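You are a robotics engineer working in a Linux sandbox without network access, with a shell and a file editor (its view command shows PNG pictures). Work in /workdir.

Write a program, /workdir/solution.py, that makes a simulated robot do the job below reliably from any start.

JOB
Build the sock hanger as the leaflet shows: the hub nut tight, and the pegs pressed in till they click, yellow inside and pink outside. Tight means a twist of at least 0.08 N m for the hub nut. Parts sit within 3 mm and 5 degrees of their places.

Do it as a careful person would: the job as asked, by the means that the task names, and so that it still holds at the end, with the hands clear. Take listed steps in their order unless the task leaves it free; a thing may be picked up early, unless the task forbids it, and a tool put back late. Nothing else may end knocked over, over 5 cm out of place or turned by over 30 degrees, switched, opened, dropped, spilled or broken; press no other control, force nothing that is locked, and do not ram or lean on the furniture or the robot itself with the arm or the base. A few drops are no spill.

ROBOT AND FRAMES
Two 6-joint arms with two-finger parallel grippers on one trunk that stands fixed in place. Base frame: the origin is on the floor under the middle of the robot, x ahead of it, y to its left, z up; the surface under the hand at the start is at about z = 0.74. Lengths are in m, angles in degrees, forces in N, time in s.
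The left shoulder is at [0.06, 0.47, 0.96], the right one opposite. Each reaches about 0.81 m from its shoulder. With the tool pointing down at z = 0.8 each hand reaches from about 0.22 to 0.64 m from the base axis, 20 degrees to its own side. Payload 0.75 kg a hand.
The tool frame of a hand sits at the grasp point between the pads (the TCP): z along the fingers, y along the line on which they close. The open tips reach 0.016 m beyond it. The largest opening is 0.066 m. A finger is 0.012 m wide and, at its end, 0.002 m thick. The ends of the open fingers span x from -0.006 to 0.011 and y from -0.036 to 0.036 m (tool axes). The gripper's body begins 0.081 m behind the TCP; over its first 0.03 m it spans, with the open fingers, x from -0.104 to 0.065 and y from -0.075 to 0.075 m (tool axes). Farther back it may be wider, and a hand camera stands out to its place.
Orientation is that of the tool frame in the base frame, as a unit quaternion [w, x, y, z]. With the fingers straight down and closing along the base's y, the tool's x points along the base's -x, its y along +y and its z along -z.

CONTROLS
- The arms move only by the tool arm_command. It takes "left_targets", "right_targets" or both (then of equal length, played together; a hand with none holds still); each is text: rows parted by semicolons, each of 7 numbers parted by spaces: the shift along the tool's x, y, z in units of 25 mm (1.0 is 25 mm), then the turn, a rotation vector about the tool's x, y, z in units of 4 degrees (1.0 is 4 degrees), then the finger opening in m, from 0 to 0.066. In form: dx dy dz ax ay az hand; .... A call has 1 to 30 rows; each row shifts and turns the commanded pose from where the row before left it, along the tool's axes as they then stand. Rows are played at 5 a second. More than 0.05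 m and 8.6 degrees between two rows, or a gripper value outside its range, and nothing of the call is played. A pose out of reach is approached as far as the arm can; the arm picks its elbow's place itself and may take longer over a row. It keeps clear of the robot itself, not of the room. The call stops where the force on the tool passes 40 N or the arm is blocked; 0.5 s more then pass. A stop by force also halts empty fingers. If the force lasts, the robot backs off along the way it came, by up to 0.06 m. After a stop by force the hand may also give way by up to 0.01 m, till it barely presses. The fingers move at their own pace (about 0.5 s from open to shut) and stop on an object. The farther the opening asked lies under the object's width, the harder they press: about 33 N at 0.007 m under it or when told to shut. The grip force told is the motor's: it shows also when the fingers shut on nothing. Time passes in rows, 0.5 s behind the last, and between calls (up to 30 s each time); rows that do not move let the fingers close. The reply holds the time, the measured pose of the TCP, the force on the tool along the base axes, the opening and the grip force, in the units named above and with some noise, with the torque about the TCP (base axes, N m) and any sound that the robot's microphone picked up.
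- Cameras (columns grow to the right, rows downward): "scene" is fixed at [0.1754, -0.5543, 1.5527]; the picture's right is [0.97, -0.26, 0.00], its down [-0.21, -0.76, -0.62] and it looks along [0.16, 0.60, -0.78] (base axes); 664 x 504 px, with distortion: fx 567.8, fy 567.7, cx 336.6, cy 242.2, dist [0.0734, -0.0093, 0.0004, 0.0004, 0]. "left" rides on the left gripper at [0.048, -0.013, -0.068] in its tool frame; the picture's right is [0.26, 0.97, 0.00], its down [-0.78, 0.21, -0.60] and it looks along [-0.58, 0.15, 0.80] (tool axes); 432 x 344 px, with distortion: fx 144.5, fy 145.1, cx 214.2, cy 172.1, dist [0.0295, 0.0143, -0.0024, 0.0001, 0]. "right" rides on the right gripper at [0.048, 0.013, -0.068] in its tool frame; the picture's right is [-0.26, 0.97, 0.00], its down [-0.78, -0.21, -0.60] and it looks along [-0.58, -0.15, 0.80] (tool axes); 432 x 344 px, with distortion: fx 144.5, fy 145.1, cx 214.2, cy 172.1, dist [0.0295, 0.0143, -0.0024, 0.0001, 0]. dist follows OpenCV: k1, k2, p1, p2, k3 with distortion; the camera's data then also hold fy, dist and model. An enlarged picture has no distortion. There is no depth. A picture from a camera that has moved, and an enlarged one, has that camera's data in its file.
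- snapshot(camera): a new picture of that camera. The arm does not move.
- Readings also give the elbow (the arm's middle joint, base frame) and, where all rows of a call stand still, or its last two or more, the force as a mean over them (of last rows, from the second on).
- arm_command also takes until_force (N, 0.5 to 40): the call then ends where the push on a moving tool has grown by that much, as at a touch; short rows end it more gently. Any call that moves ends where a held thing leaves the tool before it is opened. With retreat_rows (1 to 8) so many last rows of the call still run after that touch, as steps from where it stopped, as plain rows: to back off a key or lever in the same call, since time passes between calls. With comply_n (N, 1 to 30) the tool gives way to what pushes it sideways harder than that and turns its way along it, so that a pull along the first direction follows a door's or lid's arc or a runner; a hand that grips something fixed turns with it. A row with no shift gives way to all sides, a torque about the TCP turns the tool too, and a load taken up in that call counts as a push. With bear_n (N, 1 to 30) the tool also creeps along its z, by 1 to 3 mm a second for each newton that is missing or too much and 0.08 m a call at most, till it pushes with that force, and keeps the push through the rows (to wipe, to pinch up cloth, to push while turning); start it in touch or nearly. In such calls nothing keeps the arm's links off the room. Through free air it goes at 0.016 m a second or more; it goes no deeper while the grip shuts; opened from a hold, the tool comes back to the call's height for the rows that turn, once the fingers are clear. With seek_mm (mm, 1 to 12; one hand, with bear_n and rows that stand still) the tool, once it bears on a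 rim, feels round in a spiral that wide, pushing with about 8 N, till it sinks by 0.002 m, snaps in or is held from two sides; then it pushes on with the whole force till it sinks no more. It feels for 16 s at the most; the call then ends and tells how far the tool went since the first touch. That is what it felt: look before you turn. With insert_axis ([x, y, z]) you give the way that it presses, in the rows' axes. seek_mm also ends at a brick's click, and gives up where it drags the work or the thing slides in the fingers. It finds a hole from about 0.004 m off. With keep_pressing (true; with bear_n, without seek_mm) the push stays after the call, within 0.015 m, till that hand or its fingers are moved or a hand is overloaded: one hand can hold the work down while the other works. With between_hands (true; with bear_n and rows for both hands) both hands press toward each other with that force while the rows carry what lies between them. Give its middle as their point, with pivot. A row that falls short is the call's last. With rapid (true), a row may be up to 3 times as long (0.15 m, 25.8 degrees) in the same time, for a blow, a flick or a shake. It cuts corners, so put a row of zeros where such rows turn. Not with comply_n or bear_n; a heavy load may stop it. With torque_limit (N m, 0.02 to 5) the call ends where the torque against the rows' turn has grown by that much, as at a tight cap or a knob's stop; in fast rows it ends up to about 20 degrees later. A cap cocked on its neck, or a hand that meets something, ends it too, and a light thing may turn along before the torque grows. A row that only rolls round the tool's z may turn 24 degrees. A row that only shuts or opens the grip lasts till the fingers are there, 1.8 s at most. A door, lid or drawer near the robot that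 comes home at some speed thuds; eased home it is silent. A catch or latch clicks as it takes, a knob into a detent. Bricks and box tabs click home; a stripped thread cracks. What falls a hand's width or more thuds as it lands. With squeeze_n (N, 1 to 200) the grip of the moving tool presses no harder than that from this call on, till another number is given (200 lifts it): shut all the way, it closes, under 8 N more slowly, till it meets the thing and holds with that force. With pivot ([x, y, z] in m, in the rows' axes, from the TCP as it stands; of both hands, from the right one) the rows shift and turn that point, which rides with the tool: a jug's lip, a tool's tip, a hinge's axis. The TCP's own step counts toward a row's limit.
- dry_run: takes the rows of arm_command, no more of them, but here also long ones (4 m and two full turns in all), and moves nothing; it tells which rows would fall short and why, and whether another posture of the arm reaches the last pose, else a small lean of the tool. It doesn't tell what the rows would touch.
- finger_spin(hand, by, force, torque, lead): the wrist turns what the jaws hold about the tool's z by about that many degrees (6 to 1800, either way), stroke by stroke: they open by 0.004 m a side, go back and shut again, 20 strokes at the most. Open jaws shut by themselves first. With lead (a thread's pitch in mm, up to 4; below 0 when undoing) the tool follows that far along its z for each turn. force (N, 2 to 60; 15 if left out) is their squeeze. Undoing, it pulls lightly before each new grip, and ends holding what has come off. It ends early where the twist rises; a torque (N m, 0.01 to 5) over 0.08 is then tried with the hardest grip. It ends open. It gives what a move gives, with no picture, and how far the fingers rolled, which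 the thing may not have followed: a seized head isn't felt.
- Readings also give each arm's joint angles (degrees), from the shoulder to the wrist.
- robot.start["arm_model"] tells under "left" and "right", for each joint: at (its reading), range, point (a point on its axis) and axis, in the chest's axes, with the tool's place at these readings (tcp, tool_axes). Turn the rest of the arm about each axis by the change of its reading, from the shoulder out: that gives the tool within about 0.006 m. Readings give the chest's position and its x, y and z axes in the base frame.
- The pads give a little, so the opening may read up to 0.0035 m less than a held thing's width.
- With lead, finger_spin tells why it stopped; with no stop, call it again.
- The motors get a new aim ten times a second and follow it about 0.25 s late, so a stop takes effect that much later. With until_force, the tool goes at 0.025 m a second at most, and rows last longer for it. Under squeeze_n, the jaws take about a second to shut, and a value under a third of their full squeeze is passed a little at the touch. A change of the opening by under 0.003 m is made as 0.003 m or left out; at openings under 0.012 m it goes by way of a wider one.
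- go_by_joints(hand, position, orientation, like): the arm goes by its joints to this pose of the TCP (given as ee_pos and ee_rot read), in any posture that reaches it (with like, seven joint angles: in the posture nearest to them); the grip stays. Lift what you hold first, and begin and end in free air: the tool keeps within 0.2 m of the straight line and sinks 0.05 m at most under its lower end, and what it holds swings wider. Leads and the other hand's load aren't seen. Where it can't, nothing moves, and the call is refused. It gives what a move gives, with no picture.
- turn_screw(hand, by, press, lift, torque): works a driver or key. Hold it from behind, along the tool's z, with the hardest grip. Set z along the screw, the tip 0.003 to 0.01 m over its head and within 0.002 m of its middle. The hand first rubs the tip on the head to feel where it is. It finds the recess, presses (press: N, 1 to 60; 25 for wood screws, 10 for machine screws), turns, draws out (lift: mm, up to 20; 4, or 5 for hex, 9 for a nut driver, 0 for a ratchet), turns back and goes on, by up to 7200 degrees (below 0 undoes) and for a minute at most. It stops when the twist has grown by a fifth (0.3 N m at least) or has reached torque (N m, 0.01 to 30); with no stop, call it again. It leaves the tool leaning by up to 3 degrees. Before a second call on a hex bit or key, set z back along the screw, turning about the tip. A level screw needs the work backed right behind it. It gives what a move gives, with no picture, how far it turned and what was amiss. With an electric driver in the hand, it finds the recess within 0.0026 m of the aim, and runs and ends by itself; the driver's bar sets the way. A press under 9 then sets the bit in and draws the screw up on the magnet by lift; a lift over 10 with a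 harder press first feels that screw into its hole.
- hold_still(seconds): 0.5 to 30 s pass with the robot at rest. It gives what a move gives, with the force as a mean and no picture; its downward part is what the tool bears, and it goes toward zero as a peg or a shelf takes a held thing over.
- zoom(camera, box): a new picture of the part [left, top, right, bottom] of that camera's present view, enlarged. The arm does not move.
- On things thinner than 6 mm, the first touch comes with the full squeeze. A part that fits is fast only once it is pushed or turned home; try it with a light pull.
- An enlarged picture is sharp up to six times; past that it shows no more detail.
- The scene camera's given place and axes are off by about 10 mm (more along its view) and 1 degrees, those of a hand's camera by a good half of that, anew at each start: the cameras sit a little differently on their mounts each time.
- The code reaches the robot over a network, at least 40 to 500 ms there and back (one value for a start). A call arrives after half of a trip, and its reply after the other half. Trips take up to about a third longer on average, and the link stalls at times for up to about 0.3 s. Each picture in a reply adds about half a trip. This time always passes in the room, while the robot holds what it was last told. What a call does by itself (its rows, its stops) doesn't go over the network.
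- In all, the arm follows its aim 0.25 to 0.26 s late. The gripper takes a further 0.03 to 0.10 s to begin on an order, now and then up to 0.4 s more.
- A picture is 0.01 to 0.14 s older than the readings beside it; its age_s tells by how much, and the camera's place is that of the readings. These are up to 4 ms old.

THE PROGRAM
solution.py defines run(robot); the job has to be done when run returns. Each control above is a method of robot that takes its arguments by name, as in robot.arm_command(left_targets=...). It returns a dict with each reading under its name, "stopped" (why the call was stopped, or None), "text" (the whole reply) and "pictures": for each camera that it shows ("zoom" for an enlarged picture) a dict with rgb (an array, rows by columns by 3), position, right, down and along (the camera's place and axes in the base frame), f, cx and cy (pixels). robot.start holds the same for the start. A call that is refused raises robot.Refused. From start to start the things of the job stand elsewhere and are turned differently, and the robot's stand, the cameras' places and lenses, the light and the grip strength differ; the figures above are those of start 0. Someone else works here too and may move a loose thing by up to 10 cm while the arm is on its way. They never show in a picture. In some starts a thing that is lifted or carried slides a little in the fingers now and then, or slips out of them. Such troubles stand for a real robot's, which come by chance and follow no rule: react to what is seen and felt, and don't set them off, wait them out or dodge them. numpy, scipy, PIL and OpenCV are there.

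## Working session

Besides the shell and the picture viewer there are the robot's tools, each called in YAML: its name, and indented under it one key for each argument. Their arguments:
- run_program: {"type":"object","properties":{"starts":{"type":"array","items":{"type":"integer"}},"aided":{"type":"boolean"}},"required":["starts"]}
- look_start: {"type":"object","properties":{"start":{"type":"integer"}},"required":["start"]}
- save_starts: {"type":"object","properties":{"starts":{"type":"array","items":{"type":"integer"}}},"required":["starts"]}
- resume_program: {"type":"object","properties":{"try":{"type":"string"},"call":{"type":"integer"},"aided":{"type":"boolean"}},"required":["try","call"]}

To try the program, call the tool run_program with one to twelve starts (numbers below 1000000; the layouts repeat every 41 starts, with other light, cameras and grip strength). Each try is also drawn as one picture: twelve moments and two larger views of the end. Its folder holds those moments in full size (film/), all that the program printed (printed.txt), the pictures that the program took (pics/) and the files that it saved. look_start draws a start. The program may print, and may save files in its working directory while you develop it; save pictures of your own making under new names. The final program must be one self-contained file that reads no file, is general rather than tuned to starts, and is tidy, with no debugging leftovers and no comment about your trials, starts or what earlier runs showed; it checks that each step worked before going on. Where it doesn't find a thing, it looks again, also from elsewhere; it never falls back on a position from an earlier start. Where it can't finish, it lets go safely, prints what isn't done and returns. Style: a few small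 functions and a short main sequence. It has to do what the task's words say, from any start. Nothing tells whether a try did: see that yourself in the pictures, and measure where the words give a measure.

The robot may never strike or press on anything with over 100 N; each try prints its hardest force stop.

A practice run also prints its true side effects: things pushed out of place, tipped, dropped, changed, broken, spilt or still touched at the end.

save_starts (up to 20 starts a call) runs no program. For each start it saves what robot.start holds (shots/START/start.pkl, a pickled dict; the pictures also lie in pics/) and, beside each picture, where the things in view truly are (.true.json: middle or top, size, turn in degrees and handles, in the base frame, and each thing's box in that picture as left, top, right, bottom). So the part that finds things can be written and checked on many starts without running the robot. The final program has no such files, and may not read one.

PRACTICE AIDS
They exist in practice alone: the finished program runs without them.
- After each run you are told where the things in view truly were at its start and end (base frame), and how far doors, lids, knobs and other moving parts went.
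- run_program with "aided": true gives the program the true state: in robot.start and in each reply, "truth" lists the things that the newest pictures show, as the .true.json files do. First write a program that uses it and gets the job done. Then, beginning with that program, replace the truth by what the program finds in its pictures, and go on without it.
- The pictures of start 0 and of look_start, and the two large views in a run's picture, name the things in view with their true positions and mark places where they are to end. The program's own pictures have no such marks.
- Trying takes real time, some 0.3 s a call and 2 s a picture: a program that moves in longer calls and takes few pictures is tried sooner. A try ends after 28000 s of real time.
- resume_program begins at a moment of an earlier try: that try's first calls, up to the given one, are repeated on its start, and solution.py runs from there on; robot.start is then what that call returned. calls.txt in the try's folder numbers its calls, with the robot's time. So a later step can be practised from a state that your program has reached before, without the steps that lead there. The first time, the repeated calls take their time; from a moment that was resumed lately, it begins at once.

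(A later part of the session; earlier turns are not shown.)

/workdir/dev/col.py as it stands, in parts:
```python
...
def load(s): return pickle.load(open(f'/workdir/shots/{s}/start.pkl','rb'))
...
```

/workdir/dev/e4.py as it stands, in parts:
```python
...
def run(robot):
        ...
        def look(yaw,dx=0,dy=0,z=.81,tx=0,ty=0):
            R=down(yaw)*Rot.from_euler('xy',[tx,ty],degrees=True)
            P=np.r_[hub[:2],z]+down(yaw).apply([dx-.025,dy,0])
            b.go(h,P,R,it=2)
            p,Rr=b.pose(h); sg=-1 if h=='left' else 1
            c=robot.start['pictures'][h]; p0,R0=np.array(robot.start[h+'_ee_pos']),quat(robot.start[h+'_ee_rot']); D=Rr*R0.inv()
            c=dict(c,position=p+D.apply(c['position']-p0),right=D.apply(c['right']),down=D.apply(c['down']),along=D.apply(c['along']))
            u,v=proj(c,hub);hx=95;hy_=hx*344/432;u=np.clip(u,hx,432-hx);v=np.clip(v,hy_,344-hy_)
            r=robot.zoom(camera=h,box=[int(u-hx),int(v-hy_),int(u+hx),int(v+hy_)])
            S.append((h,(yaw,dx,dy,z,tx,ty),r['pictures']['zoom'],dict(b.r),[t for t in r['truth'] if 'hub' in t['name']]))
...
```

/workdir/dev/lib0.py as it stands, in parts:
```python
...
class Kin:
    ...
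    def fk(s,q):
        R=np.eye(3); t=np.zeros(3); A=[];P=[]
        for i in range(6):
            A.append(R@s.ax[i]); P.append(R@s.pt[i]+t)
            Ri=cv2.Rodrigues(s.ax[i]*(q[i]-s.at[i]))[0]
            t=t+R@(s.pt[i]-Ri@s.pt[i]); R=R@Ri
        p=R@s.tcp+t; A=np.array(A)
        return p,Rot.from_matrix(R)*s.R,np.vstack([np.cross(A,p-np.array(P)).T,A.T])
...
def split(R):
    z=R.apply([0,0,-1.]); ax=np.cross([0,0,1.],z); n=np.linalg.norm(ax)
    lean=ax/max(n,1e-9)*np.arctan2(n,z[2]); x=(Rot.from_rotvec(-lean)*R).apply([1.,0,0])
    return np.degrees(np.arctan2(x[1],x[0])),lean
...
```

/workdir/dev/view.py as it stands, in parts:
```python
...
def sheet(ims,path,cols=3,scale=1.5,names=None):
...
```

```bash
cd /workdir; cat > dev/vis.py <<'E'
import numpy as np, cv2, pickle
from scipy.spatial import ConvexHull
from scipy.spatial.transform import Rotation as Rot
np.set_printoptions(precision=2,suppress=True,linewidth=200)
inv=np.linalg.inv; norm=np.linalg.norm
def rot(v): return cv2.Rodrigues(np.radians(np.array(v,float)))[0]
def turn_of(R): return np.degrees(Rot.from_matrix(R[:3,:3]).as_rotvec())
def pose(x=0,y=0,z=0,yaw=0,R=None):
    T=np.eye(4);T[:3,:3]=rot([0,0,yaw]) if R is None else R;T[:3,3]=x,y,z;return T
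def app(T,P): return np.asarray(P)@T[:3,:3].T+T[:3,3]
def ring(r,z,x=0,y=0,n=24):
    a=np.arange(n)*2*np.pi/n
    return np.c_[x+r*np.cos(a),y+r*np.sin(a),np.full(n,z)]
def cyl(r,z0,z1,x=0,y=0,n=24): return np.vstack([ring(r,z0,x,y,n),ring(r,z1,x,y,n)])
def prism(poly,z0,z1): return np.array([(x,y,z) for x,y in poly for z in(z0,z1)])
def box(x0,x1,w,z0,z1): return prism([(x0,w),(x0,-w),(x1,w),(x1,-w)],z0,z1)
class Shape:
    def __init__(s,colour,solids,loops=(),step=1.5):
        s.colour=colour;s.solids=[np.array(V,float) for V in solids];s.planes=[];E=[];up=np.array([0,0,1.])
        for k,V in enumerate(s.solids):
            H=ConvexHull(V);s.planes.append(np.unique(H.equations.round(5),axis=0))
            for i,(tri,nb) in enumerate(zip(H.simplices,H.neighbors)):
                for j in range(3):
                    n1,n2=H.equations[i,:3],H.equations[nb[j],:3]
                    if nb[j]>i and n1@n2<.9999: E.append((*V[np.delete(tri,j)],n1,n2,k))
        E+=[(a,b,up,up,-1) for L in loops for a,b in zip(L,np.roll(L,1,0))]
        rows=[]
        for a,b,n1,n2,k in E:
            l=norm(b-a);n=max(1,int(round(l/step)))
            rows+=[[*(a+t*(b-a)),*((b-a)/l),*n1,*n2,k] for t in(np.arange(n)+.5)/n]
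        D=np.array(rows)
        for k,pl in enumerate(s.planes):
            D=D[~(((D[:,:3]@pl[:,:3].T+pl[:,3]).max(1)<.05)&(D[:,12]!=k)&(D[:,12]>=0))]
        s.P,s.T,s.n1,s.n2=np.split(D[:,:12],4,1)
        s.crease=((s.n1*s.n2).sum(1)<.8)|(D[:,12]<0)
    def hides(s,P,eye,margin=-.15):
        d=eye-P;hit=np.zeros(len(P),bool)
        for pl in s.planes:
            h=P@pl[:,:3].T+pl[:,3]-margin;r=d@pl[:,:3].T;t=-h/np.where(np.abs(r)<1e-9,1e-9,r)
            hit|=np.where(r<0,t,0).max(1).clip(0)<np.where(r>=0,t,1).min(1).clip(None,1)
        return hit
    def visible(s,T,others=()):
        eye=inv(T)[:3,3];v=eye-s.P;f1=(v*s.n1).sum(1)>0;f2=(v*s.n2).sum(1)>0
        i=np.flatnonzero((s.crease&(f1|f2))|(f1!=f2));i=i[~s.hides(s.P[i],eye)]
        for m,To in others: i=i[~m.hides(app(inv(To)@T,s.P[i]),inv(To)[:3,3],.7)]
        return i
WEDGE=[(42.85,0),(40.35,12.65),(31.2,3.25),(31.2,-3.25),(40.35,-12.65)]
HUB=Shape('white',[cyl(43,0,3,n=48),cyl(7.9,3,15.8),cyl(5.9,15.8,29.3),[(x,y,z+3) for y,z,_ in ring(3.3,0,n=12) for x in(43,90)]]
  +[prism(WEDGE,3,15.6)@rot([0,0,60*k]).T for k in range(6)]+[cyl(3.5,3,13.9,28)@rot([0,0,30+60*k]).T for k in range(6)])
ARM=Shape('teal',[cyl(8.4,3.7,15.5),cyl(8.7,0,15.5,55),cyl(8.7,0,15.5,110),box(0,19.5,5.85,3.7,15.5),box(18.5,110,5.85,0,15.5)],[ring(3.8,15.5),ring(4.7,15.5,55),ring(4.7,15.5,110)])
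PROFILE=[(4.8,8.9),(32.5,6.1),(48.5,6.5),(62.4,3.5)]
PEG={c:Shape(c,[cyl(9,0,4.8)]+[[(sx*x,sy*6,z) for z,x in PROFILE[k:k+2] for sx in(1,-1) for sy in(1,-1)] for k in range(3)]) for c in('yellow','pink')}
NUT=Shape('white',[cyl(36,0,4,n=48),cyl(14.5,4,19.2)],[ring(6,19.2)])
def fingers(g,L=30):
    return Shape('dark',[[(x,s*(g/2+y),-d) for d in(0.01,L) for x,y in((5.1+.275*d,.128*d),(5.1+.192*d,.433*d),(-5.1-.345*d,.09*d),(-5.1-.345*d,.433*d))] for s in(1,-1)])
class Pic:
    def __init__(s,p,wood=None):
        s.rgb=p['rgb'];s.f=p['f'];s.c=np.array([p['cx'],p['cy']])
        s.T=pose(*(1000*np.array(p['position'])),R=Rot.from_matrix(np.c_[p['right'],p['down'],p['along']]).as_matrix())
        s.im=cv2.GaussianBlur(s.rgb.astype(np.float32),(0,0),.7)
        L=np.log(cv2.GaussianBlur(s.im,(0,0),.8)+8);a=L[...,1]-L[...,0];b=L[...,2]-L[...,1];v=s.im.max(2)
        if wood is None:
            k=(a>-.55)&(a<-.17)&(b>-.55)&(b<-.17)&(v>90);wood=np.median(a[k]),np.median(b[k])
        s.wood=wood;a=a-wood[0];b=b-wood[1]
        teal=a>.47;dark=(v<100)&~teal&(a+b>.2)&(a>.05)
        s.mask=dict(teal=teal,dark=dark,white=(a+b>.3)&(a>.12)&~teal&~dark,pink=(b-a>.3)&(a<.08),yellow=(b<-.25)&~teal)
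    def pix(s,X): return s.c+s.f*X[...,:2]/np.maximum(X[...,2:],1)
def outline(pic,shape,T,k=1):
    H,W=pic.rgb.shape[:2];out=np.zeros((H//k,W//k),np.uint8)
    for V in shape.solids:
        u=((pic.pix(app(T,V))+.5)/k-.5).clip(-2000,2000)
        cv2.fillConvexPoly(out,cv2.convexHull((u*8).astype(np.int32)),1,shift=3)
    return out
def search(pic,shape,guesses,reach,hidden=None,k=3):
    m=pic.mask[shape.colour]*2.-1
    if shape.colour!='dark': m[pic.mask['dark']]=0
    if hidden is not None: m[hidden]=0
    H,W=m.shape;m=cv2.resize(m[:H//k*k,:W//k*k].astype(np.float32),(W//k,H//k),interpolation=cv2.INTER_AREA);out=[]
    for T in guesses:
        mid=app(T,shape.P.mean(0));sc=pic.f/mid[2]/k;r=int(reach*sc)+1;T=T.copy()
        for r in(r,max(2,r//3)):
            mid=app(T,shape.P.mean(0))
            o=outline(pic,shape,T,k).astype(np.float32);t=o-cv2.GaussianBlur(o,(0,0),3*sc)*(1-o)*2
            c=cv2.matchTemplate(np.pad(m,r),t,cv2.TM_CCORR)/(np.sqrt((t*t).sum())+1)
            _,best,_,(u,v)=cv2.minMaxLoc(c);ray=mid/mid[2]+np.array([u-r,v-r,0])*k/pic.f;n=T[:3,2]
            T[:3,3]+=ray*(mid@n)/(ray@n)-mid
        out.append((best,T))
    return sorted(out,key=lambda e:-e[0])
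def edges(pic,X,Tn,reach):
    u=pic.pix(X);t=pic.pix(X+Tn*.1)-u;t/=norm(t,axis=1)[:,None]+1e-12;n=np.c_[-t[:,1],t[:,0]]
    o=np.arange(-np.ceil(reach)-2,np.ceil(reach)+2.1,.5);prof=0
    for w in(-1,0,1):
        g=(u[:,None]+w*t[:,None]+o[None,:,None]*n[:,None]).astype(np.float32)
        prof=prof+cv2.remap(pic.im,g[...,0],g[...,1],cv2.INTER_LINEAR,borderMode=cv2.BORDER_REPLICATE)/3
    G=norm(prof[:,2:]-prof[:,:-2],axis=2);o=o[2:-2]
    a,c,b=G[:,:-2],G[:,1:-1],G[:,2:];peak=(c>a)&(c>=b)&(c>4)
    sc=np.where(peak,np.sqrt(np.minimum(c,60))*np.exp(-.75*(o/reach)**2),0);j=sc.argmax(1);r=np.arange(len(u))
    a,c,b=a[r,j],c[r,j],b[r,j];off=o[j]+.25*(a-b)/np.minimum(a-2*c+b,-1e-6)
    H,W=pic.im.shape[:2];ins=(u>2).all(1)&(u[:,0]<W-3)&(u[:,1]<H-3)&(X[:,2]>10)
    return u,n,np.where(sc[r,j]>0,off,0),np.where(ins&(sc[r,j]>0),np.minimum(c,30)/30,0),ins
def track(pic,m,T,others=(),reaches=(10,7,5,3,2,2),stiff=0):
    T=T.copy();R0=T[:3,:3].copy()
    for reach in reaches:
        i=m.visible(T,others);X=app(T,m.P[i]);u,n,off,w0,ins=edges(pic,X,m.T[i]@T[:3,:3].T,reach);tgt=((u*n).sum(1)+off)
        for it in range(4):
            X=app(T,m.P[i]);r=tgt-(pic.pix(X)*n).sum(1);w=w0/(1+(r/(reach*.25))**2)**(2 if it else 1)
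            g=pic.f/X[:,2:]*np.c_[n,-(n*X[:,:2]).sum(1)/X[:,2]];J=np.c_[g,np.radians(np.cross(X-T[:3,3],g))]
            A=J.T@(J*w[:,None])+np.diag([0]*3+[stiff]*3);y=J.T@(w*r)+np.r_[0,0,0,stiff*turn_of(R0@T[:3,:3].T)]
            d=np.linalg.solve(A+np.diag([1]*3+[.3]*3)*reach/2,y)
            T=pose(*(T[:3,3]+d[:3]),R=rot(d[3:])@T[:3,:3])
    return T,float(((np.abs(r)<1)&(w0>0)).sum()/max(1,ins.sum()))
def draw(pic,items,s=2):
    im=cv2.resize(pic.rgb,None,fx=s,fy=s,interpolation=cv2.INTER_CUBIC)
    for k,(m,T) in enumerate(items):
        X=app(T,m.P[m.visible(T,items[:k]+items[k+1:])])
        for u in pic.pix(X[X[:,2]>10]): cv2.circle(im,tuple(int(round(a*16)) for a in (u.clip(-2e3,2e3)+.5)*s-.5),16,[(255,0,0),(0,0,255),(0,200,0)][k%3],-1,cv2.LINE_AA,4)
    return im
def tool(r,h):
    q=r[h+'_ee_rot'];return pose(*(1000*np.array(r[h+'_ee_pos'])),R=Rot.from_quat([*q[1:],q[0]]).as_matrix())
E
cat > dev/k1.py <<'E'
import sys; sys.path.insert(0,'dev')
from vis import *; from view import sheet; import time
for st in (20,21,4):
    S,start=pickle.load(open(f'runs/008_start{st}/S.pkl','rb')); ims=[];out=[];F={}
    for h,key,p,r,tr in S:
        Tt=tool(r,h)
        if key=='f':
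            pic=Pic(p);wood=pic.wood;nom=inv(pic.T)@Tt@pose(z=16);g=r[h+'_finger_gap']*1000;sh=fingers(g)
            G=[]
            for dz in(-12,-6,0,6,12):
                T=nom.copy();T[:3,3]*=1+dz/100;G.append(T)
            c=search(pic,sh,G,22)
            T,q=max((track(pic,sh,T,stiff=100) for _,T in c[:3]),key=lambda e:e[1]);F[h]=T;print(st,h,'fingers',(inv(nom)@T)[:3,3],turn_of(inv(nom)@T),q);ims.append(draw(pic,[(sh,T)]));E=np.eye(3);continue
        pic=Pic(p,wood);t=tr[0];a=t['yaw']+90
        W=pose(*(np.array(t['centre'][:2])*1000),740,a)@pose(-47.5);t0=time.time()
        T0=F[h]@pose(z=-16)@inv(Tt)@W;oth=[(fingers(66,60),F[h])]
        G=[]
        for s_ in(.9,1,1.1):
            for y in(-10,-5,0,5,10):
                T=T0@pose(yaw=y);T[:3,3]*=s_;G.append(T)
        c=search(pic,HUB,G,25);t1=time.time()
        T,q=max((track(pic,HUB,T,oth,(14,10,8,6,5,3,2,2)) for _,T in c[:3]),key=lambda e:e[1])
        true=W@inv(T)@F[h]@pose(z=-16)
        print(key,'q%.2f'%q,'dp',true[:3,3]-Tt[:3,3],'dR',turn_of(true@inv(Tt)),'%.2f %.2f'%(t1-t0,time.time()-t1));ims.append(draw(pic,[(HUB,T)]+oth));out.append((h,key,Tt,true,q,r))
    sheet(ims,f'dev/k{st}.png',cols=8,scale=.6);pickle.dump((out,start),open(f'dev/k{st}.pkl','wb'))
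E
python dev/k1.py
```

```text
20 left fingers [ 5.75 -3.93  0.05] [-0.01 -0.02  0.02] 0.4016393442622951
(np.float64(114.7429172983623), 0, 0, 0.81, 0, 0) q0.88 dp [ 2.37 11.66 -2.61] dR [ 2.03  1.74 -2.58] 0.05 0.18
(np.float64(164.7429172983623), 0, 0, 0.81, 0, 0) q0.82 dp [-0.77  9.53 -2.38] dR [ 1.04  1.37 -2.54] 0.05 0.18
(np.float64(214.7429172983623), 0, 0, 0.81, 0, 0) q0.82 dp [-0.25  6.69 -2.57] dR [ 0.69  1.28 -2.45] 0.05 0.17
(np.float64(264.7429172983623), 0, 0, 0.81, 0, 0) q0.79 dp [ 2.61  5.17 -2.61] dR [ 0.71  0.9  -2.49] 0.05 0.18
(np.float64(164.7429172983623), 0, 0, 0.81, 0, 0) q0.82 dp [-0.92  9.35 -2.29] dR [ 1.31  1.23 -2.56] 0.05 0.17
(np.float64(64.7429172983623), 0, 0, 0.81, 0, 0) q0.84 dp [ 6.14 12.24 -2.74] dR [ 1.69  1.64 -2.6 ] 0.05 0.18
(np.float64(14.7429172983623), 0, 0, 0.81, 0, 0) q0.86 dp [ 7.53  9.1  -3.04] dR [ 2.25  0.71 -2.44] 0.05 0.17
(np.float64(-35.2570827016377), 0, 0, 0.81, 0, 0) q0.86 dp [ 6.84  6.46 -2.95] dR [ 1.53  1.   -2.38] 0.05 0.18
(np.float64(64.7429172983623), 0, 0, 0.81, 0, 0) q0.86 dp [ 5.81 12.27 -2.61] dR [ 1.84  1.52 -2.53] 0.05 0.17
(np.float64(114.7429172983623), 0, 0, 0.81, 0, 0) q0.86 dp [ 2.22 12.24 -2.77] dR [ 1.42  1.89 -2.64] 0.05 0.18
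(np.float64(114.7429172983623), 0.03, 0, 0.81, 0, 0) q0.87 dp [ 2.09 11.52 -2.57] dR [ 2.09  1.81 -2.48] 0.05 0.17
(np.float64(114.7429172983623), -0.03, 0, 0.81, 0, 0) q0.85 dp [ 2.45 12.18 -1.95] dR [ 1.39  1.6  -2.68] 0.05 0.18
(np.float64(114.7429172983623), 0, 0.04, 0.81, 0, 0) q0.79 dp [ 1.39 11.48 -2.42] dR [ 1.89  1.75 -2.45] 0.05 0.16
(np.float64(114.7429172983623), 0, -0.04, 0.81, 0, 0) q0.86 dp [ 3.25 12.1  -2.75] dR [ 1.8   1.95 -2.47] 0.05 0.18
(np.float64(114.7429172983623), 0, 0, 0.86, 0, 0) q0.81 dp [ 2.82 11.22 -2.89] dR [ 1.95  2.18 -2.7 ] 0.04 0.17
(np.float64(114.7429172983623), 0, 0, 0.79, 0, 0) q0.83 dp [ 2.54 12.11 -2.66] dR [ 1.6   1.64 -2.52] 0.05 0.18
(np.float64(114.7429172983623), 0, 0, 0.81, 15, 0) q0.83 dp [ 0.97 10.7  -1.59] dR [ 0.52  1.43 -2.88] 0.05 0.17
(np.float64(114.7429172983623), 0, 0, 0.81, -15, 0) q0.82 dp [ 3.92 13.09 -2.78] dR [ 2.52  2.32 -1.94] 0.05 0.17
(np.float64(114.7429172983623), 0, 0, 0.81, 0, 15) q0.85 dp [ 2.8  11.43  0.03] dR [ 1.2   2.85 -2.56] 0.05 0.16
(np.float64(114.7429172983623), 0, 0, 0.81, 0, -15) q0.83 dp [ 2.96 11.93 -5.55] dR [ 2.08  0.78 -2.36] 0.05 0.18
(np.float64(114.7429172983623), 0, 0, 0.81, 0, 0) q0.88 dp [ 2.54 12.05 -2.43] dR [ 1.72  1.98 -2.58] 0.05 0.18
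20 right fingers [-0.34 -4.62  3.22] [ 0.02 -0.02 -0.02] 0.38114754098360654
(np.float64(245.38559175940821), 0, 0, 0.81, 0, 0) q0.85 dp [-1.59 -0.43 -5.12] dR [-0.38 -2.59  1.58] 0.05 0.19
(np.float64(295.3855917594082), 0, 0, 0.81, 0, 0) q0.81 dp [ 2.19  0.08 -5.18] dR [-1.   -2.02  1.58] 0.05 0.17
(np.float64(345.3855917594082), 0, 0, 0.81, 0, 0) q0.82 dp [ 4.13  2.34 -5.33] dR [-0.96 -2.07  1.77] 0.05 0.18
(np.float64(395.3855917594082), 0, 0, 0.81, 0, 0) q0.89 dp [ 3.14  5.07 -4.75] dR [-0.61 -2.17  1.74] 0.05 0.17
(np.float64(295.3855917594082), 0, 0, 0.81, 0, 0) q0.82 dp [ 2.39  0.   -4.93] dR [-0.79 -2.03  1.7 ] 0.05 0.18
(np.float64(195.38559175940821), 0, 0, 0.81, 0, 0) q0.84 dp [-3.5   1.69 -5.08] dR [-0.48 -2.45  1.7 ] 0.04 0.17
(np.float64(145.38559175940821), 0, 0, 0.81, 0, 0) q0.84 dp [-2.74  5.1  -4.83] dR [-0.84 -2.31  1.76] 0.05 0.18
(np.float64(95.38559175940821), 0, 0, 0.81, 0, 0) q0.86 dp [-0.03  6.66 -4.81] dR [-0.97 -2.36  1.82] 0.04 0.17
(np.float64(195.38559175940821), 0, 0, 0.81, 0, 0) q0.86 dp [-3.19  1.9  -5.  ] dR [-0.63 -2.51  1.63] 0.05 0.18
(np.float64(245.38559175940821), 0, 0, 0.81, 0, 0) q0.82 dp [-0.83 -0.23 -5.11] dR [-0.68 -2.02  1.69] 0.04 0.17
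(np.float64(245.38559175940821), 0.03, 0, 0.81, 0, 0) q0.84 dp [-0.85 -0.43 -4.77] dR [-0.56 -2.06  1.72] 0.05 0.18
(np.float64(245.38559175940821), -0.03, 0, 0.81, 0, 0) q0.83 dp [-0.74 -0.63 -4.87] dR [-0.14 -2.07  1.29] 0.04 0.17
(np.float64(245.38559175940821), 0, 0.04, 0.81, 0, 0) q0.85 dp [-0.96 -0.4  -5.23] dR [-0.2  -2.17  1.61] 0.05 0.19
(np.float64(245.38559175940821), 0, -0.04, 0.81, 0, 0) q0.81 dp [-1.95 -0.55 -4.77] dR [-0.59 -2.6   1.53] 0.04 0.17
(np.float64(245.38559175940821), 0, 0, 0.86, 0, 0) q0.84 dp [-1.34  0.31 -5.34] dR [-0.62 -2.56  1.41] 0.04 0.18
(np.float64(245.38559175940821), 0, 0, 0.79, 0, 0) q0.83 dp [-1.17 -0.65 -5.08] dR [-0.35 -2.28  1.65] 0.05 0.16
(np.float64(245.38559175940821), 0, 0, 0.81, 15, 0) q0.86 dp [-0.78  0.61 -3.56] dR [-0.18 -2.12  2.  ] 0.05 0.18
(np.float64(245.38559175940821), 0, 0, 0.81, -15, 0) q0.84 dp [-2.04 -1.04 -7.27] dR [-1.1  -2.52  1.26] 0.05 0.17
(np.float64(245.38559175940821), 0, 0, 0.81, 0, 15) q0.85 dp [-0.7  -0.5  -4.64] dR [-0.65 -2.18  1.02] 0.05 0.19
(np.float64(245.38559175940821), 0, 0, 0.81, 0, -15) q0.83 dp [-2.69  0.41 -5.5 ] dR [-0.45 -2.15  1.85] 0.05 0.17
(np.float64(245.38559175940821), 0, 0, 0.81, 0, 0) q0.83 dp [-0.96 -0.43 -5.11] dR [-0.45 -2.24  1.67] 0.05 0.18
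21 left fingers [ 3.86 -3.63  1.67] [-0.01 -0.02  0.01] 0.3729508196721312
(np.float64(123.48163979670528), 0, 0, 0.81, 0, 0) q0.82 dp [-3.77 -6.57 -4.67] dR [ 1.46 -3.82  2.11] 0.05 0.19
(np.float64(173.48163979670528), 0, 0, 0.81, 0, 0) q0.81 dp [-3.92 -6.68 -4.54] dR [ 1.61 -3.82  2.19] 0.05 0.17
(np.float64(223.48163979670528), 0, 0, 0.81, 0, 0) q0.83 dp [-3.77 -7.09 -4.72] dR [ 1.1  -3.5   1.84] 0.05 0.19
(np.float64(273.4816397967053), 0, 0, 0.81, 0, 0) q0.85 dp [-0.86 -8.99 -4.67] dR [ 0.4  -3.8   1.06] 0.05 0.18
(np.float64(173.48163979670528), 0, 0, 0.81, 0, 0) q0.84 dp [-2.74 -8.66 -4.6 ] dR [ 0.72 -3.49  1.72] 0.05 0.19
(np.float64(73.48163979670528), 0, 0, 0.81, 0, 0) q0.83 dp [-3.73 -7.9  -3.82] dR [ 1.03 -3.59  1.53] 0.05 0.18
(np.float64(23.48163979670528), 0, 0, 0.81, 0, 0) q0.84 dp [-2.34 -3.02 -4.65] dR [ 1.32 -4.52  1.51] 0.05 0.19
(np.float64(-26.51836020329472), 0, 0, 0.81, 0, 0) q0.83 dp [ 2.09 -7.07 -4.6 ] dR [-0.05 -4.02  1.16] 0.04 0.18
(np.float64(73.48163979670528), 0, 0, 0.81, 0, 0) q0.87 dp [ 1.69 -5.78 -4.57] dR [ 0.31 -4.81  1.63] 0.04 0.18
(np.float64(123.48163979670528), 0, 0, 0.81, 0, 0) q0.87 dp [ 2.04 -5.12 -4.36] dR [ 0.5  -4.51  1.51] 0.05 0.18
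(np.float64(123.48163979670528), 0.03, 0, 0.81, 0, 0) q0.85 dp [-0.57 -2.79 -5.33] dR [ 1.11 -4.71  1.44] 0.05 0.19
(np.float64(123.48163979670528), -0.03, 0, 0.81, 0, 0) q0.86 dp [-0.86 -3.17 -4.61] dR [ 1.06 -4.77  1.64] 0.05 0.19
(np.float64(123.48163979670528), 0, 0.04, 0.81, 0, 0) q0.86 dp [-1.38 -3.09 -4.45] dR [ 1.24 -4.63  1.57] 0.05 0.19
(np.float64(123.48163979670528), 0, -0.04, 0.81, 0, 0) q0.88 dp [-1.33 -2.96 -4.52] dR [ 1.26 -4.53  1.54] 0.05 0.19
(np.float64(123.48163979670528), 0, 0, 0.86, 0, 0) q0.87 dp [-1.55 -2.51 -5.94] dR [ 1.26 -4.4   1.58] 0.05 0.19
(np.float64(123.48163979670528), 0, 0, 0.79, 0, 0) q0.87 dp [-1.82 -2.77 -4.46] dR [ 1.07 -4.37  1.46] 0.05 0.20
(np.float64(123.48163979670528), 0, 0, 0.81, 15, 0) q0.88 dp [-2.14 -2.81 -5.18] dR [ 1.23 -4.36  1.72] 0.05 0.19
(np.float64(123.48163979670528), 0, 0, 0.81, -15, 0) q0.85 dp [-2.46 -2.72 -4.86] dR [ 1.16 -4.52  1.53] 0.04 0.19
(np.float64(123.48163979670528), 0, 0, 0.81, 0, 15) q0.86 dp [-2.15 -3.11 -4.46] dR [ 1.4  -4.38  1.55] 0.05 0.20
(np.float64(123.48163979670528), 0, 0, 0.81, 0, -15) q0.85 dp [-4.71 -4.04 -4.13] dR [ 0.83 -3.86  0.92] 0.05 0.19
(np.float64(123.48163979670528), 0, 0, 0.81, 0, 0) q0.84 dp [-3.81 -3.92 -4.08] dR [ 0.79 -3.95  1.66] 0.05 0.18
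21 right fingers [-0.59  1.   -2.78] [ 0.01 -0.01 -0.01] 0.3073770491803279
(np.float64(231.2147634566417), 0, 0, 0.81, 0, 0) q0.83 dp [ 0.53 -4.69 -7.3 ] dR [-3.8  -1.21  5.57] 0.05 0.18
(np.float64(281.21476345664166), 0, 0, 0.81, 0, 0) q0.86 dp [ 3.26 -5.75 -7.41] dR [-3.82 -1.6   5.74] 0.05 0.17
(np.float64(331.21476345664166), 0, 0, 0.81, 0, 0) q0.87 dp [ 5.82 -3.91 -7.47] dR [-3.52 -2.12  5.95] 0.05 0.17
(np.float64(381.21476345664166), 0, 0, 0.81, 0, 0) q0.84 dp [ 5.44 -1.2  -7.3 ] dR [-2.79 -2.59  6.05] 0.05 0.17
(np.float64(281.21476345664166), 0, 0, 0.81, 0, 0) q0.86 dp [ 3.67 -5.74 -7.49] dR [-3.71 -1.55  5.74] 0.04 0.19
(np.float64(181.2147634566417), 0, 0, 0.81, 0, 0) q0.85 dp [-1.43 -2.55 -7.01] dR [-2.84 -1.25  5.7 ] 0.05 0.17
(np.float64(131.2147634566417), 0, 0, 0.81, 0, 0) q0.83 dp [-0.48  0.46 -7.03] dR [-2.85 -1.44  5.85] 0.05 0.19
(np.float64(81.21476345664169), 0, 0, 0.81, 0, 0) q0.83 dp [ 2.36  1.14 -7.01] dR [-2.88 -2.07  6.09] 0.05 0.18
(np.float64(181.2147634566417), 0, 0, 0.81, 0, 0) q0.85 dp [-0.73 -2.66 -7.23] dR [-2.85 -0.87  5.62] 0.05 0.18
(np.float64(231.2147634566417), 0, 0, 0.81, 0, 0) q0.83 dp [ 0.63 -5.04 -7.38] dR [-3.61 -0.97  5.53] 0.05 0.18
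(np.float64(231.2147634566417), 0.03, 0, 0.81, 0, 0) q0.89 dp [ 0.52 -5.29 -6.9 ] dR [-3.47 -1.39  5.95] 0.05 0.19
(np.float64(231.2147634566417), -0.03, 0, 0.81, 0, 0) q0.87 dp [ -2.3   -7.42 -10.73] dR [-4.14 -1.3   4.67] 0.05 0.18
(np.float64(231.2147634566417), 0, 0.04, 0.81, 0, 0) q0.84 dp [ 0.5  -5.89 -7.41] dR [-3.18 -1.2   5.62] 0.05 0.19
(np.float64(231.2147634566417), 0, -0.04, 0.81, 0, 0) q0.79 dp [-0.34 -4.07 -6.5 ] dR [-4.11 -1.4   5.49] 0.05 0.19
(np.float64(231.2147634566417), 0, 0, 0.86, 0, 0) q0.86 dp [ 0.39 -3.42 -7.34] dR [-3.87 -1.28  5.24] 0.05 0.18
(np.float64(231.2147634566417), 0, 0, 0.79, 0, 0) q0.82 dp [ 0.28 -5.68 -7.36] dR [-3.33 -1.27  5.62] 0.05 0.17
(np.float64(231.2147634566417), 0, 0, 0.81, 15, 0) q0.80 dp [ 1.95 -4.2  -4.56] dR [-4.2  -0.66  5.34] 0.05 0.18
(np.float64(231.2147634566417), 0, 0, 0.81, -15, 0) q0.83 dp [-1.84 -4.79 -9.54] dR [-3.13 -1.83  5.65] 0.05 0.20
(np.float64(231.2147634566417), 0, 0, 0.81, 0, 15) q0.82 dp [-1.44 -5.36 -7.84] dR [-3.54 -1.03  4.42] 0.05 0.19
(np.float64(231.2147634566417), 0, 0, 0.81, 0, -15) q0.83 dp [-0.82 -5.22 -8.87] dR [-3.98 -2.09  5.4 ] 0.05 0.20
(np.float64(231.2147634566417), 0, 0, 0.81, 0, 0) q0.83 dp [ 0.74 -6.99 -7.03] dR [-3.36 -1.49  4.94] 0.05 0.21
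4 left fingers [ 0.85  2.29 -3.9 ] [ 0.03 -0.02 -0.01] 0.4057377049180328
(np.float64(119.8169060327161), 0, 0, 0.81, 0, 0) q0.84 dp [-5.3   0.24 -1.17] dR [-2.86  0.79 -0.34] 0.05 0.18
(np.float64(169.8169060327161), 0, 0, 0.81, 0, 0) q0.83 dp [-6.85 -2.1  -0.79] dR [-2.36  1.01 -0.14] 0.05 0.18
(np.float64(219.8169060327161), 0, 0, 0.81, 0, 0) q0.82 dp [-6.21 -5.15 -0.68] dR [-2.18  1.17 -0.05] 0.05 0.19
(np.float64(269.81690603271613), 0, 0, 0.81, 0, 0) q0.81 dp [-4.24 -6.37 -0.81] dR [-2.63  0.78  0.13] 0.04 0.16
(np.float64(169.8169060327161), 0, 0, 0.81, 0, 0) q0.84 dp [-6.72 -2.3  -0.98] dR [-2.44  1.   -0.14] 0.05 0.17
(np.float64(69.8169060327161), 0, 0, 0.81, 0, 0) q0.82 dp [-2.59  0.25 -0.85] dR [-2.8   1.32 -0.08] 0.05 0.18
(np.float64(19.816906032716105), 0, 0, 0.81, 0, 0) q0.85 dp [-0.16 -2.77 -0.69] dR [-2.62  1.91 -0.03] 0.05 0.18
(np.float64(-30.183093967283895), 0, 0, 0.81, 0, 0) q0.81 dp [-1.59 -5.88 -0.7 ] dR [-2.15  1.02  0.07] 0.05 0.18
(np.float64(69.8169060327161), 0, 0, 0.81, 0, 0) q0.83 dp [-2.61 -0.37 -0.83] dR [-2.85  1.12 -0.09] 0.05 0.18
(np.float64(119.8169060327161), 0, 0, 0.81, 0, 0) q0.85 dp [-5.15 -0.16 -0.85] dR [-2.85  0.89 -0.21] 0.05 0.17
(np.float64(119.8169060327161), 0.03, 0, 0.81, 0, 0) q0.87 dp [-5.05 -0.52 -0.45] dR [-2.47  0.86 -0.03] 0.04 0.18
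(np.float64(119.8169060327161), -0.03, 0, 0.81, 0, 0) q0.81 dp [-4.98  0.78 -0.33] dR [-3.17  1.39 -0.38] 0.05 0.17
(np.float64(119.8169060327161), 0, 0.04, 0.81, 0, 0) q0.84 dp [-5.13 -0.19 -0.58] dR [-2.48  0.5  -0.18] 0.05 0.18
(np.float64(119.8169060327161), 0, -0.04, 0.81, 0, 0) q0.87 dp [-5.12 -0.89 -0.13] dR [-2.95  1.14 -0.13] 0.05 0.16
(np.float64(119.8169060327161), 0, 0, 0.86, 0, 0) q0.87 dp [-4.25 -0.67 -0.03] dR [-2.59  1.19 -0.44] 0.04 0.18
(np.float64(119.8169060327161), 0, 0, 0.79, 0, 0) q0.84 dp [-5.46 -0.31 -1.19] dR [-2.64  0.76 -0.11] 0.05 0.19
(np.float64(119.8169060327161), 0, 0, 0.81, 15, 0) q0.85 dp [-4.33 -0.99  0.81] dR [-2.9   0.13  0.28] 0.05 0.18
(np.float64(119.8169060327161), 0, 0, 0.81, -15, 0) q0.85 dp [-6.05  0.94 -2.3 ] dR [-2.25  1.59 -0.58] 0.05 0.18
(np.float64(119.8169060327161), 0, 0, 0.81, 0, 15) q0.87 dp [-5.67  0.29  1.69] dR [-3.49  1.3  -0.66] 0.04 0.18
(np.float64(119.8169060327161), 0, 0, 0.81, 0, -15) q0.83 dp [-3.34  0.24 -0.31] dR [-2.49  0.32  0.26] 0.05 0.17
(np.float64(119.8169060327161), 0, 0, 0.81, 0, 0) q0.88 dp [-5.37 -0.3  -0.69] dR [-2.77  0.8  -0.27] 0.05 0.17
4 right fingers [2.53 0.12 2.76] [ 0.02 -0.03 -0.03] 0.44672131147540983
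(np.float64(241.57156057364338), 0, 0, 0.81, 0, 0) q0.74 dp [-4.93 -2.96  0.14] dR [ 2.04  2.95 -3.18] 0.05 0.17
(np.float64(291.5715605736434), 0, 0, 0.81, 0, 0) q0.79 dp [-2.09 -3.67  0.37] dR [ 2.88  3.01 -3.37] 0.05 0.18
(np.float64(341.5715605736434), 0, 0, 0.81, 0, 0) q0.74 dp [-0.13 -1.04  0.  ] dR [ 2.58  3.2  -3.8 ] 0.05 0.15
(np.float64(391.5715605736434), 0, 0, 0.81, 0, 0) q0.79 dp [ 0.11  1.97 -0.06] dR [ 2.67  3.17 -3.99] 0.05 0.18
(np.float64(291.5715605736434), 0, 0, 0.81, 0, 0) q0.76 dp [-2.27 -3.3  -0.03] dR [ 3.    3.2  -3.27] 0.05 0.18
(np.float64(191.57156057364338), 0, 0, 0.81, 0, 0) q0.76 dp [-6.83 -0.28  0.21] dR [ 2.26  2.83 -3.46] 0.05 0.19
(np.float64(141.57156057364338), 0, 0, 0.81, 0, 0) q0.75 dp [-5.62  2.5   0.54] dR [ 2.66  2.88 -3.69] 0.05 0.19
(np.float64(91.57156057364338), 0, 0, 0.81, 0, 0) q0.78 dp [-2.86  3.49  0.15] dR [ 3.02  2.89 -3.95] 0.05 0.18
(np.float64(191.57156057364338), 0, 0, 0.81, 0, 0) q0.78 dp [-6.39 -0.38  0.46] dR [ 2.49  3.2  -3.42] 0.05 0.17
(np.float64(241.57156057364338), 0, 0, 0.81, 0, 0) q0.74 dp [-5.54 -2.71  0.33] dR [ 2.17  3.03 -3.3 ] 0.05 0.17
(np.float64(241.57156057364338), 0.03, 0, 0.81, 0, 0) q0.81 dp [-4.64 -3.    0.2 ] dR [ 2.5   2.89 -3.88] 0.05 0.18
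(np.float64(241.57156057364338), -0.03, 0, 0.81, 0, 0) q0.75 dp [-6.62 -5.26 -1.13] dR [ 2.48  2.49 -2.65] 0.05 0.19
(np.float64(241.57156057364338), 0, 0.04, 0.81, 0, 0) q0.82 dp [-5.41 -3.47  0.97] dR [ 2.46  3.28 -3.24] 0.05 0.16
(np.float64(241.57156057364338), 0, -0.04, 0.81, 0, 0) q0.76 dp [-5.37 -2.48  0.65] dR [ 2.28  2.16 -3.24] 0.05 0.19
(np.float64(241.57156057364338), 0, 0, 0.86, 0, 0) q0.72 dp [-4.97 -1.87  0.49] dR [ 2.01  3.28 -2.79] 0.04 0.18
(np.float64(241.57156057364338), 0, 0, 0.79, 0, 0) q0.71 dp [-5.22 -3.39  0.07] dR [ 2.58  2.75 -3.29] 0.05 0.17
(np.float64(241.57156057364338), 0, 0, 0.81, 15, 0) q0.77 dp [-5.56 -5.3  -3.18] dR [ 2.56  3.48 -3.08] 0.04 0.16
(np.float64(241.57156057364338), 0, 0, 0.81, -15, 0) q0.79 dp [-3.54 -1.5   3.66] dR [ 2.28  2.66 -3.35] 0.05 0.19
(np.float64(241.57156057364338), 0, 0, 0.81, 0, 15) q0.70 dp [-5.59 -4.7   0.96] dR [ 2.86  2.83 -2.49] 0.05 0.19
(np.float64(241.57156057364338), 0, 0, 0.81, 0, -15) q0.74 dp [-2.19 -3.77  0.24] dR [ 2.69  2.64 -4.06] 0.05 0.18
(np.float64(241.57156057364338), 0, 0, 0.81, 0, 0) q0.75 dp [-4.84 -3.2  -0.33] dR [ 2.39  3.14 -3.24] 0.05 0.20
```

```bash
cd /workdir; cat > dev/k2.py <<'E'
import sys; sys.path.insert(0,'dev')
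from vis import *; import lib0
np.set_printoptions(precision=2,suppress=True,linewidth=200)
for st in (20,21,4):
    out,start=pickle.load(open(f'dev/k{st}.pkl','rb'))
    for h in ('left','right'):
        K=lib0.Kin(start,h);D=[o for o in out if o[0]==h]
        A=np.vstack([np.c_[np.eye(3),o[2][:3,:3]] for o in D]);y=np.concatenate([o[3][:3,3]-o[2][:3,3] for o in D]);x=np.linalg.lstsq(A,y,rcond=None)[0]
        print(st,h,'const',x[:3],'tool',x[3:],'rms',(y-A@x).std().round(2))
        off=np.array([x[3],x[4],0]);qp=None
        for _,key,Tt,true,q,r in D:
            qr=np.radians(r[h+'_joint angles'])[K.k];p,R,J=K.fk(qr)
            e=np.r_[(true[:3,3]-true[:3,:3]@off-Tt[:3,3])/1000,np.radians(turn_of(true@inv(Tt)))]
            if st==21 or h=='left' and st==20: print('  fk',p*1000-Tt[:3,3],'dq',np.degrees(np.linalg.solve(J,e)),'step',np.degrees(qr-qp).round(0) if qp is not None else '')
            qp=qr
E
python dev/k2.py
```

```text
20 left const [3.69 8.34 0.57] tool [3.92 0.31 3.17] rms 0.58
  fk [0.49 0.12 0.28] dq [-0.97  0.96 -1.31  0.82  2.94 -3.83] step 
  fk [-0.33  0.05 -0.16] dq [-0.94  0.12  0.3   0.78  1.11 -3.79] step [-2. -2.  5. -0. -2. 49.]
  fk [0.13 0.36 0.37] dq [-1.08 -0.09  0.74  0.92  0.57 -3.94] step [-1. -4.  7.  0. -4. 49.]
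  fk [0.25 0.02 0.38] dq [-1.02 -0.26  1.06  0.56  0.24 -3.78] step [ 1. -3.  6. -0. -3. 52.]
  fk [-0.36 -0.2   0.21] dq [-0.83  0.26  0.01  0.54  1.46 -3.6 ] step [  -0.    7.  -14.    0.    7. -101.]
  fk [0.08 0.05 0.22] dq [-1.08  0.45 -0.28  0.91  2.02 -4.04] step [  4.   1.  -1.  -0.   0. -96.]
  fk [ 0.61 -0.21  0.39] dq [-0.67  0.57 -0.45 -0.18  2.23 -3.03] step [  1.  -5.   9.   0.  -5. -49.]
  fk [-0.19 -0.17  0.16] dq [-0.97  0.19  0.27  0.37  1.35 -3.53] step [ -1.  -3.   6.  -0.  -3. -51.]
  fk [-0.26  0.52 -0.43] dq [-0.99  0.49 -0.38  0.71  2.18 -3.8 ] step [  0.   7. -14.   0.   7. 101.]
  fk [-0.33  0.43 -0.11] dq [-1.12  0.48 -0.32  1.18  1.93 -4.17] step [-2.  2. -4.  0.  2. 48.]
  fk [ 0.27 -0.3   0.45] dq [-1.01  0.91 -1.16  0.88  2.89 -3.9 ] step [ 0. -7. 12. -0. -6.  0.]
  fk [ 0.3   0.44 -0.08] dq [-0.99  0.34 -0.27  0.91  1.87 -3.88] step [  0.  14. -28.   0.  14.   0.]
  fk [-0.29  0.35 -0.37] dq [-0.86  0.92 -1.25  0.66  2.84 -3.55] step [-4. -8. 16.  0. -8. -5.]
  fk [ 0.36 -0.11  0.66] dq [-1.19  0.69 -0.74  1.29  2.42 -4.13] step [ 8.  0. -1. -0.  1.  9.]
  fk [ 0.4   0.47 -0.48] dq [-1.14  1.22 -1.66  1.17  3.14 -4.12] step [-4. -3. -3.  0.  7. -4.]
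  fk [-0.21 -0.1  -0.24] dq [-1.04  0.55 -0.52  0.94  2.11 -3.95] step [  0.   5.   5.  -0. -11.  -0.]
  fk [-0.67 -0.29 -0.18] dq [-0.87  0.6  -0.64  0.67  2.23 -3.55] step [ -6.   0.  -2.  16.   5. -11.]
  fk [0.12 0.4  0.32] dq [-1.3   0.58 -0.67  1.54  2.15 -4.52] step [ 11.  -0.   0. -32.  -0.  22.]
  fk [-0.51 -0.17 -0.23] dq [-1.11  1.25 -1.87  1.07  2.89 -3.94] step [ -5.  15. -30.  16.  28. -11.]
  fk [-0.29  0.35 -0.74] dq [-1.03  0.56 -0.47  1.03  2.12 -4.06] step [ -0. -25.  50.   0. -55.  -0.]
  fk [-0.36 -0.18  0.09] dq [-1.12  0.75 -0.9   1.13  2.55 -4.1 ] step [  0.   9. -20.   0.  26.   0.]
20 right const [ 0.21  3.09 -4.87] tool [ 3.7  -0.17  0.19] rms 0.5
21 left const [-1.15 -6.1  -6.56] tool [ 3.07 -0.48 -2.04] rms 0.41
  fk [-0.03 -0.25  0.03] dq [ 1.74  3.63 -6.43 -4.03  1.86  3.07] step 
  fk [-0.04  0.14  0.26] dq [  1.78   9.89 -19.06  -4.12   8.37   3.14] step [ 0.  1. -1.  0. -0. -0.]
  fk [-0.27 -0.   -0.1 ] dq [ 1.55 -1.04  2.96 -3.52 -3.    2.99] step [-0.  3.  1.  0. -4. 24.]
  fk [-0.14  0.01  0.27] dq [ 1.57 -1.2   3.3  -3.36 -3.94  2.91] step [ -0.  -5.  16.   0. -12.  76.]
  fk [-0.22 -0.19 -0.09] dq [ 1.53 -4.11  9.15 -3.36 -6.47  2.99] step [ -0.   6. -15.   0.   7. -39.]
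  fk [-0.4   0.09 -0.51] dq [ 1.6  -0.41  1.53 -3.57 -2.34  3.01] step [  0.  -0.   2.  -0.  -1. -26.]
  fk [-0.02 -0.35 -0.1 ] dq [ 1.88 -1.2   3.31 -4.59 -3.44  3.19] step [   2.    0.   -1.   -0.    0. -101.]
  fk [-0.38 -0.32 -0.18] dq [ 1.51 -1.65  4.19 -3.37 -4.72  2.88] step [   1.   -6.   12.    0.   -5. -132.]
  fk [0.22 0.15 0.34] dq [  1.84  -8.97  19.    -4.3  -12.32   3.22] step [  0.   5. -13.  -0.   6.  27.]
  fk [ 0.3   0.18 -0.4 ] dq [ 1.74 -3.79  8.52 -4.12 -6.7   3.14] step [ 0.  1.  1.  0. -2. 15.]
  fk [ 0.26 -0.04 -0.27] dq [ 1.89 -2.06  5.18 -4.58 -4.72  3.27] step [-0. -0.  1. -0. -0. 57.]
  fk [ 0.24 -0.04 -0.02] dq [ 1.94 -3.77  8.5  -4.67 -6.42  3.31] step [-0. -0. -2.  0.  1.  3.]
  fk [-0.64 -0.35  0.42] dq [ 1.94 -2.76  6.43 -4.66 -5.17  3.24] step [-1.  0. -0.  0. -0.  6.]
  fk [-0.26 -0.37 -0.29] dq [ 1.88 -1.59  4.08 -4.59 -3.92  3.19] step [ 0.  0.  1.  0. -0.  6.]
  fk [-0.09 -0.37  0.29] dq [ 1.83 -1.89  4.95 -4.48 -4.43  3.22] step [ 0.  0.  1.  0. -0.  3.]
  fk [ 0.06 -0.18  0.34] dq [ 1.8  -2.11  5.13 -4.35 -4.51  3.16] step [ 0.  0.  1. -0. -1.  3.]
  fk [ 0.47  0.31 -0.24] dq [ 1.84 -3.22  7.37 -4.45 -5.67  3.1 ] step [-0.  0. -2.  2.  1.  4.]
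  fk [ 0.12 -0.02  0.22] dq [ 1.87 -2.64  6.22 -4.53 -5.14  3.28] step [ 0. -0.  2. -2. -2.  4.]
  fk [ 0.3  -0.18  0.79] dq [ 1.87 -0.42  1.69 -4.57 -2.53  3.15] step [ 0. -0. -2. -0.  2.  1.]
  fk [0.09 0.23 0.25] dq [ 1.83 -0.23  1.33 -4.57 -2.52  3.48] step [  0.  -8.  19.  -0. -23.  21.]
  fk [0.11 0.04 0.41] dq [ 1.78 -2.97  6.83 -4.42 -5.36  3.25] step [  0.   7. -18.   0.  13.   0.]
21 right const [ 2.13 -2.29 -4.54] tool [ 3.67 -0.25  2.92] rms 0.95
  fk [-0.14  0.24  0.36] dq [ 0.89  2.91 -4.22 -3.42  3.51 -3.88] step 
  fk [ 0.41 -0.27  0.09] dq [ 0.97  2.34 -3.05 -3.75  2.8  -3.68] step [  1.  -3.   6.   0.  -3. -48.]
  fk [0.58 0.22 0.26] dq [ 1.01  1.68 -1.68 -4.04  1.58 -3.48] step [  1.  -5.  10.  -0.  -5. -49.]
  fk [-0.03  0.16  0.04] dq [ 1.03  0.89 -0.15 -4.14 -0.11 -3.3 ] step [ -1.  -4.   7.   0.  -3. -51.]
  fk [ 0.49  0.1  -0.1 ] dq [ 0.89  2.34 -3.01 -3.61  2.7  -3.8 ] step [  1.   8. -16.  -0.   8. 101.]
  fk [ 0.11 -0.17  0.33] dq [ 0.7   1.76 -2.06 -2.93  1.62 -4.14] step [-4.  1. -1.  0.  0. 96.]
  fk [ 0.21 -0.06  0.12] dq [ 0.78  1.54 -1.57 -3.2   1.22 -3.91] step [-1. -5.  9.  0. -4. 49.]
  fk [-0.58 -0.03 -0.39] dq [ 0.93  1.15 -0.79 -3.79  0.51 -3.56] step [ 1. -4.  8.  0. -4. 51.]
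  fk [-0.23  0.35  0.22] dq [ 0.55  2.15 -2.75 -2.64  2.21 -4.32] step [  -0.    9.  -17.   -0.    8. -101.]
  fk [ 0.17 -0.13 -0.2 ] dq [ 0.75  2.84 -4.09 -3.13  3.45 -3.98] step [  2.   2.  -4.   0.   2. -48.]
  fk [ 0.04 -0.16 -0.56] dq [ 0.91  1.97 -2.35 -3.57  2.21 -3.71] step [ 0. -7. 15.  0. -7.  0.]
  fk [ 0.16 -0.03 -0.23] dq [ 0.94  5.27 -8.52 -3.51  5.67 -3.81] step [  0.  21. -44.   0.  21.   0.]
  fk [ 0.59 -0.07  0.23] dq [ 0.66  2.28 -2.97 -2.94  2.61 -4.22] step [  4. -13.  29.  -0. -14.   4.]
  fk [ 0.13 -0.31 -0.12] dq [ 1.13  2.72 -4.07 -3.87  3.42 -3.44] step [-8. -1. -1.  0. -1. -8.]
  fk [0.27 0.03 0.03] dq [ 1.02  3.18 -4.62 -3.45  3.64 -3.78] step [ 4. -3. -2. -1.  7.  3.]
  fk [ 0.24 -0.21  0.42] dq [ 0.75  2.23 -2.94 -3.21  2.51 -3.92] step [ -1.   5.   4.   1. -10.   0.]
  fk [-0.33  0.33  0.43] dq [ 0.66  2.7  -3.81 -2.92  3.08 -4.87] step [  5.   1.  -2. -16.   4.   9.]
  fk [0.1  0.22 0.05] dq [ 1.12  2.65 -3.93 -3.91  3.11 -2.81] step [-10.  -1.   0.  31.  -0. -18.]
  fk [ 0.27  0.1  -0.45] dq [  1.02  10.72 -19.88  -3.34  11.44  -2.83] step [  3.  12. -32. -11.  25.   8.]
  fk [-0.34 -0.22 -0.6 ] dq [ 0.8   1.56 -1.62 -3.81  1.85 -2.95] step [  2. -24.  57.  -5. -54.   2.]
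  fk [-0.27  0.14  0.37] dq [ 0.71  1.86 -2.22 -3.39  2.05 -3.37] step [  0.  12. -24.   0.  27.  -0.]
4 left const [-3.75 -3.2   0.24] tool [3.3  0.39 0.81] rms 0.6
4 right const [-3.02 -0.17  2.35] tool [3.65 0.32 2.12] rms 0.96
```

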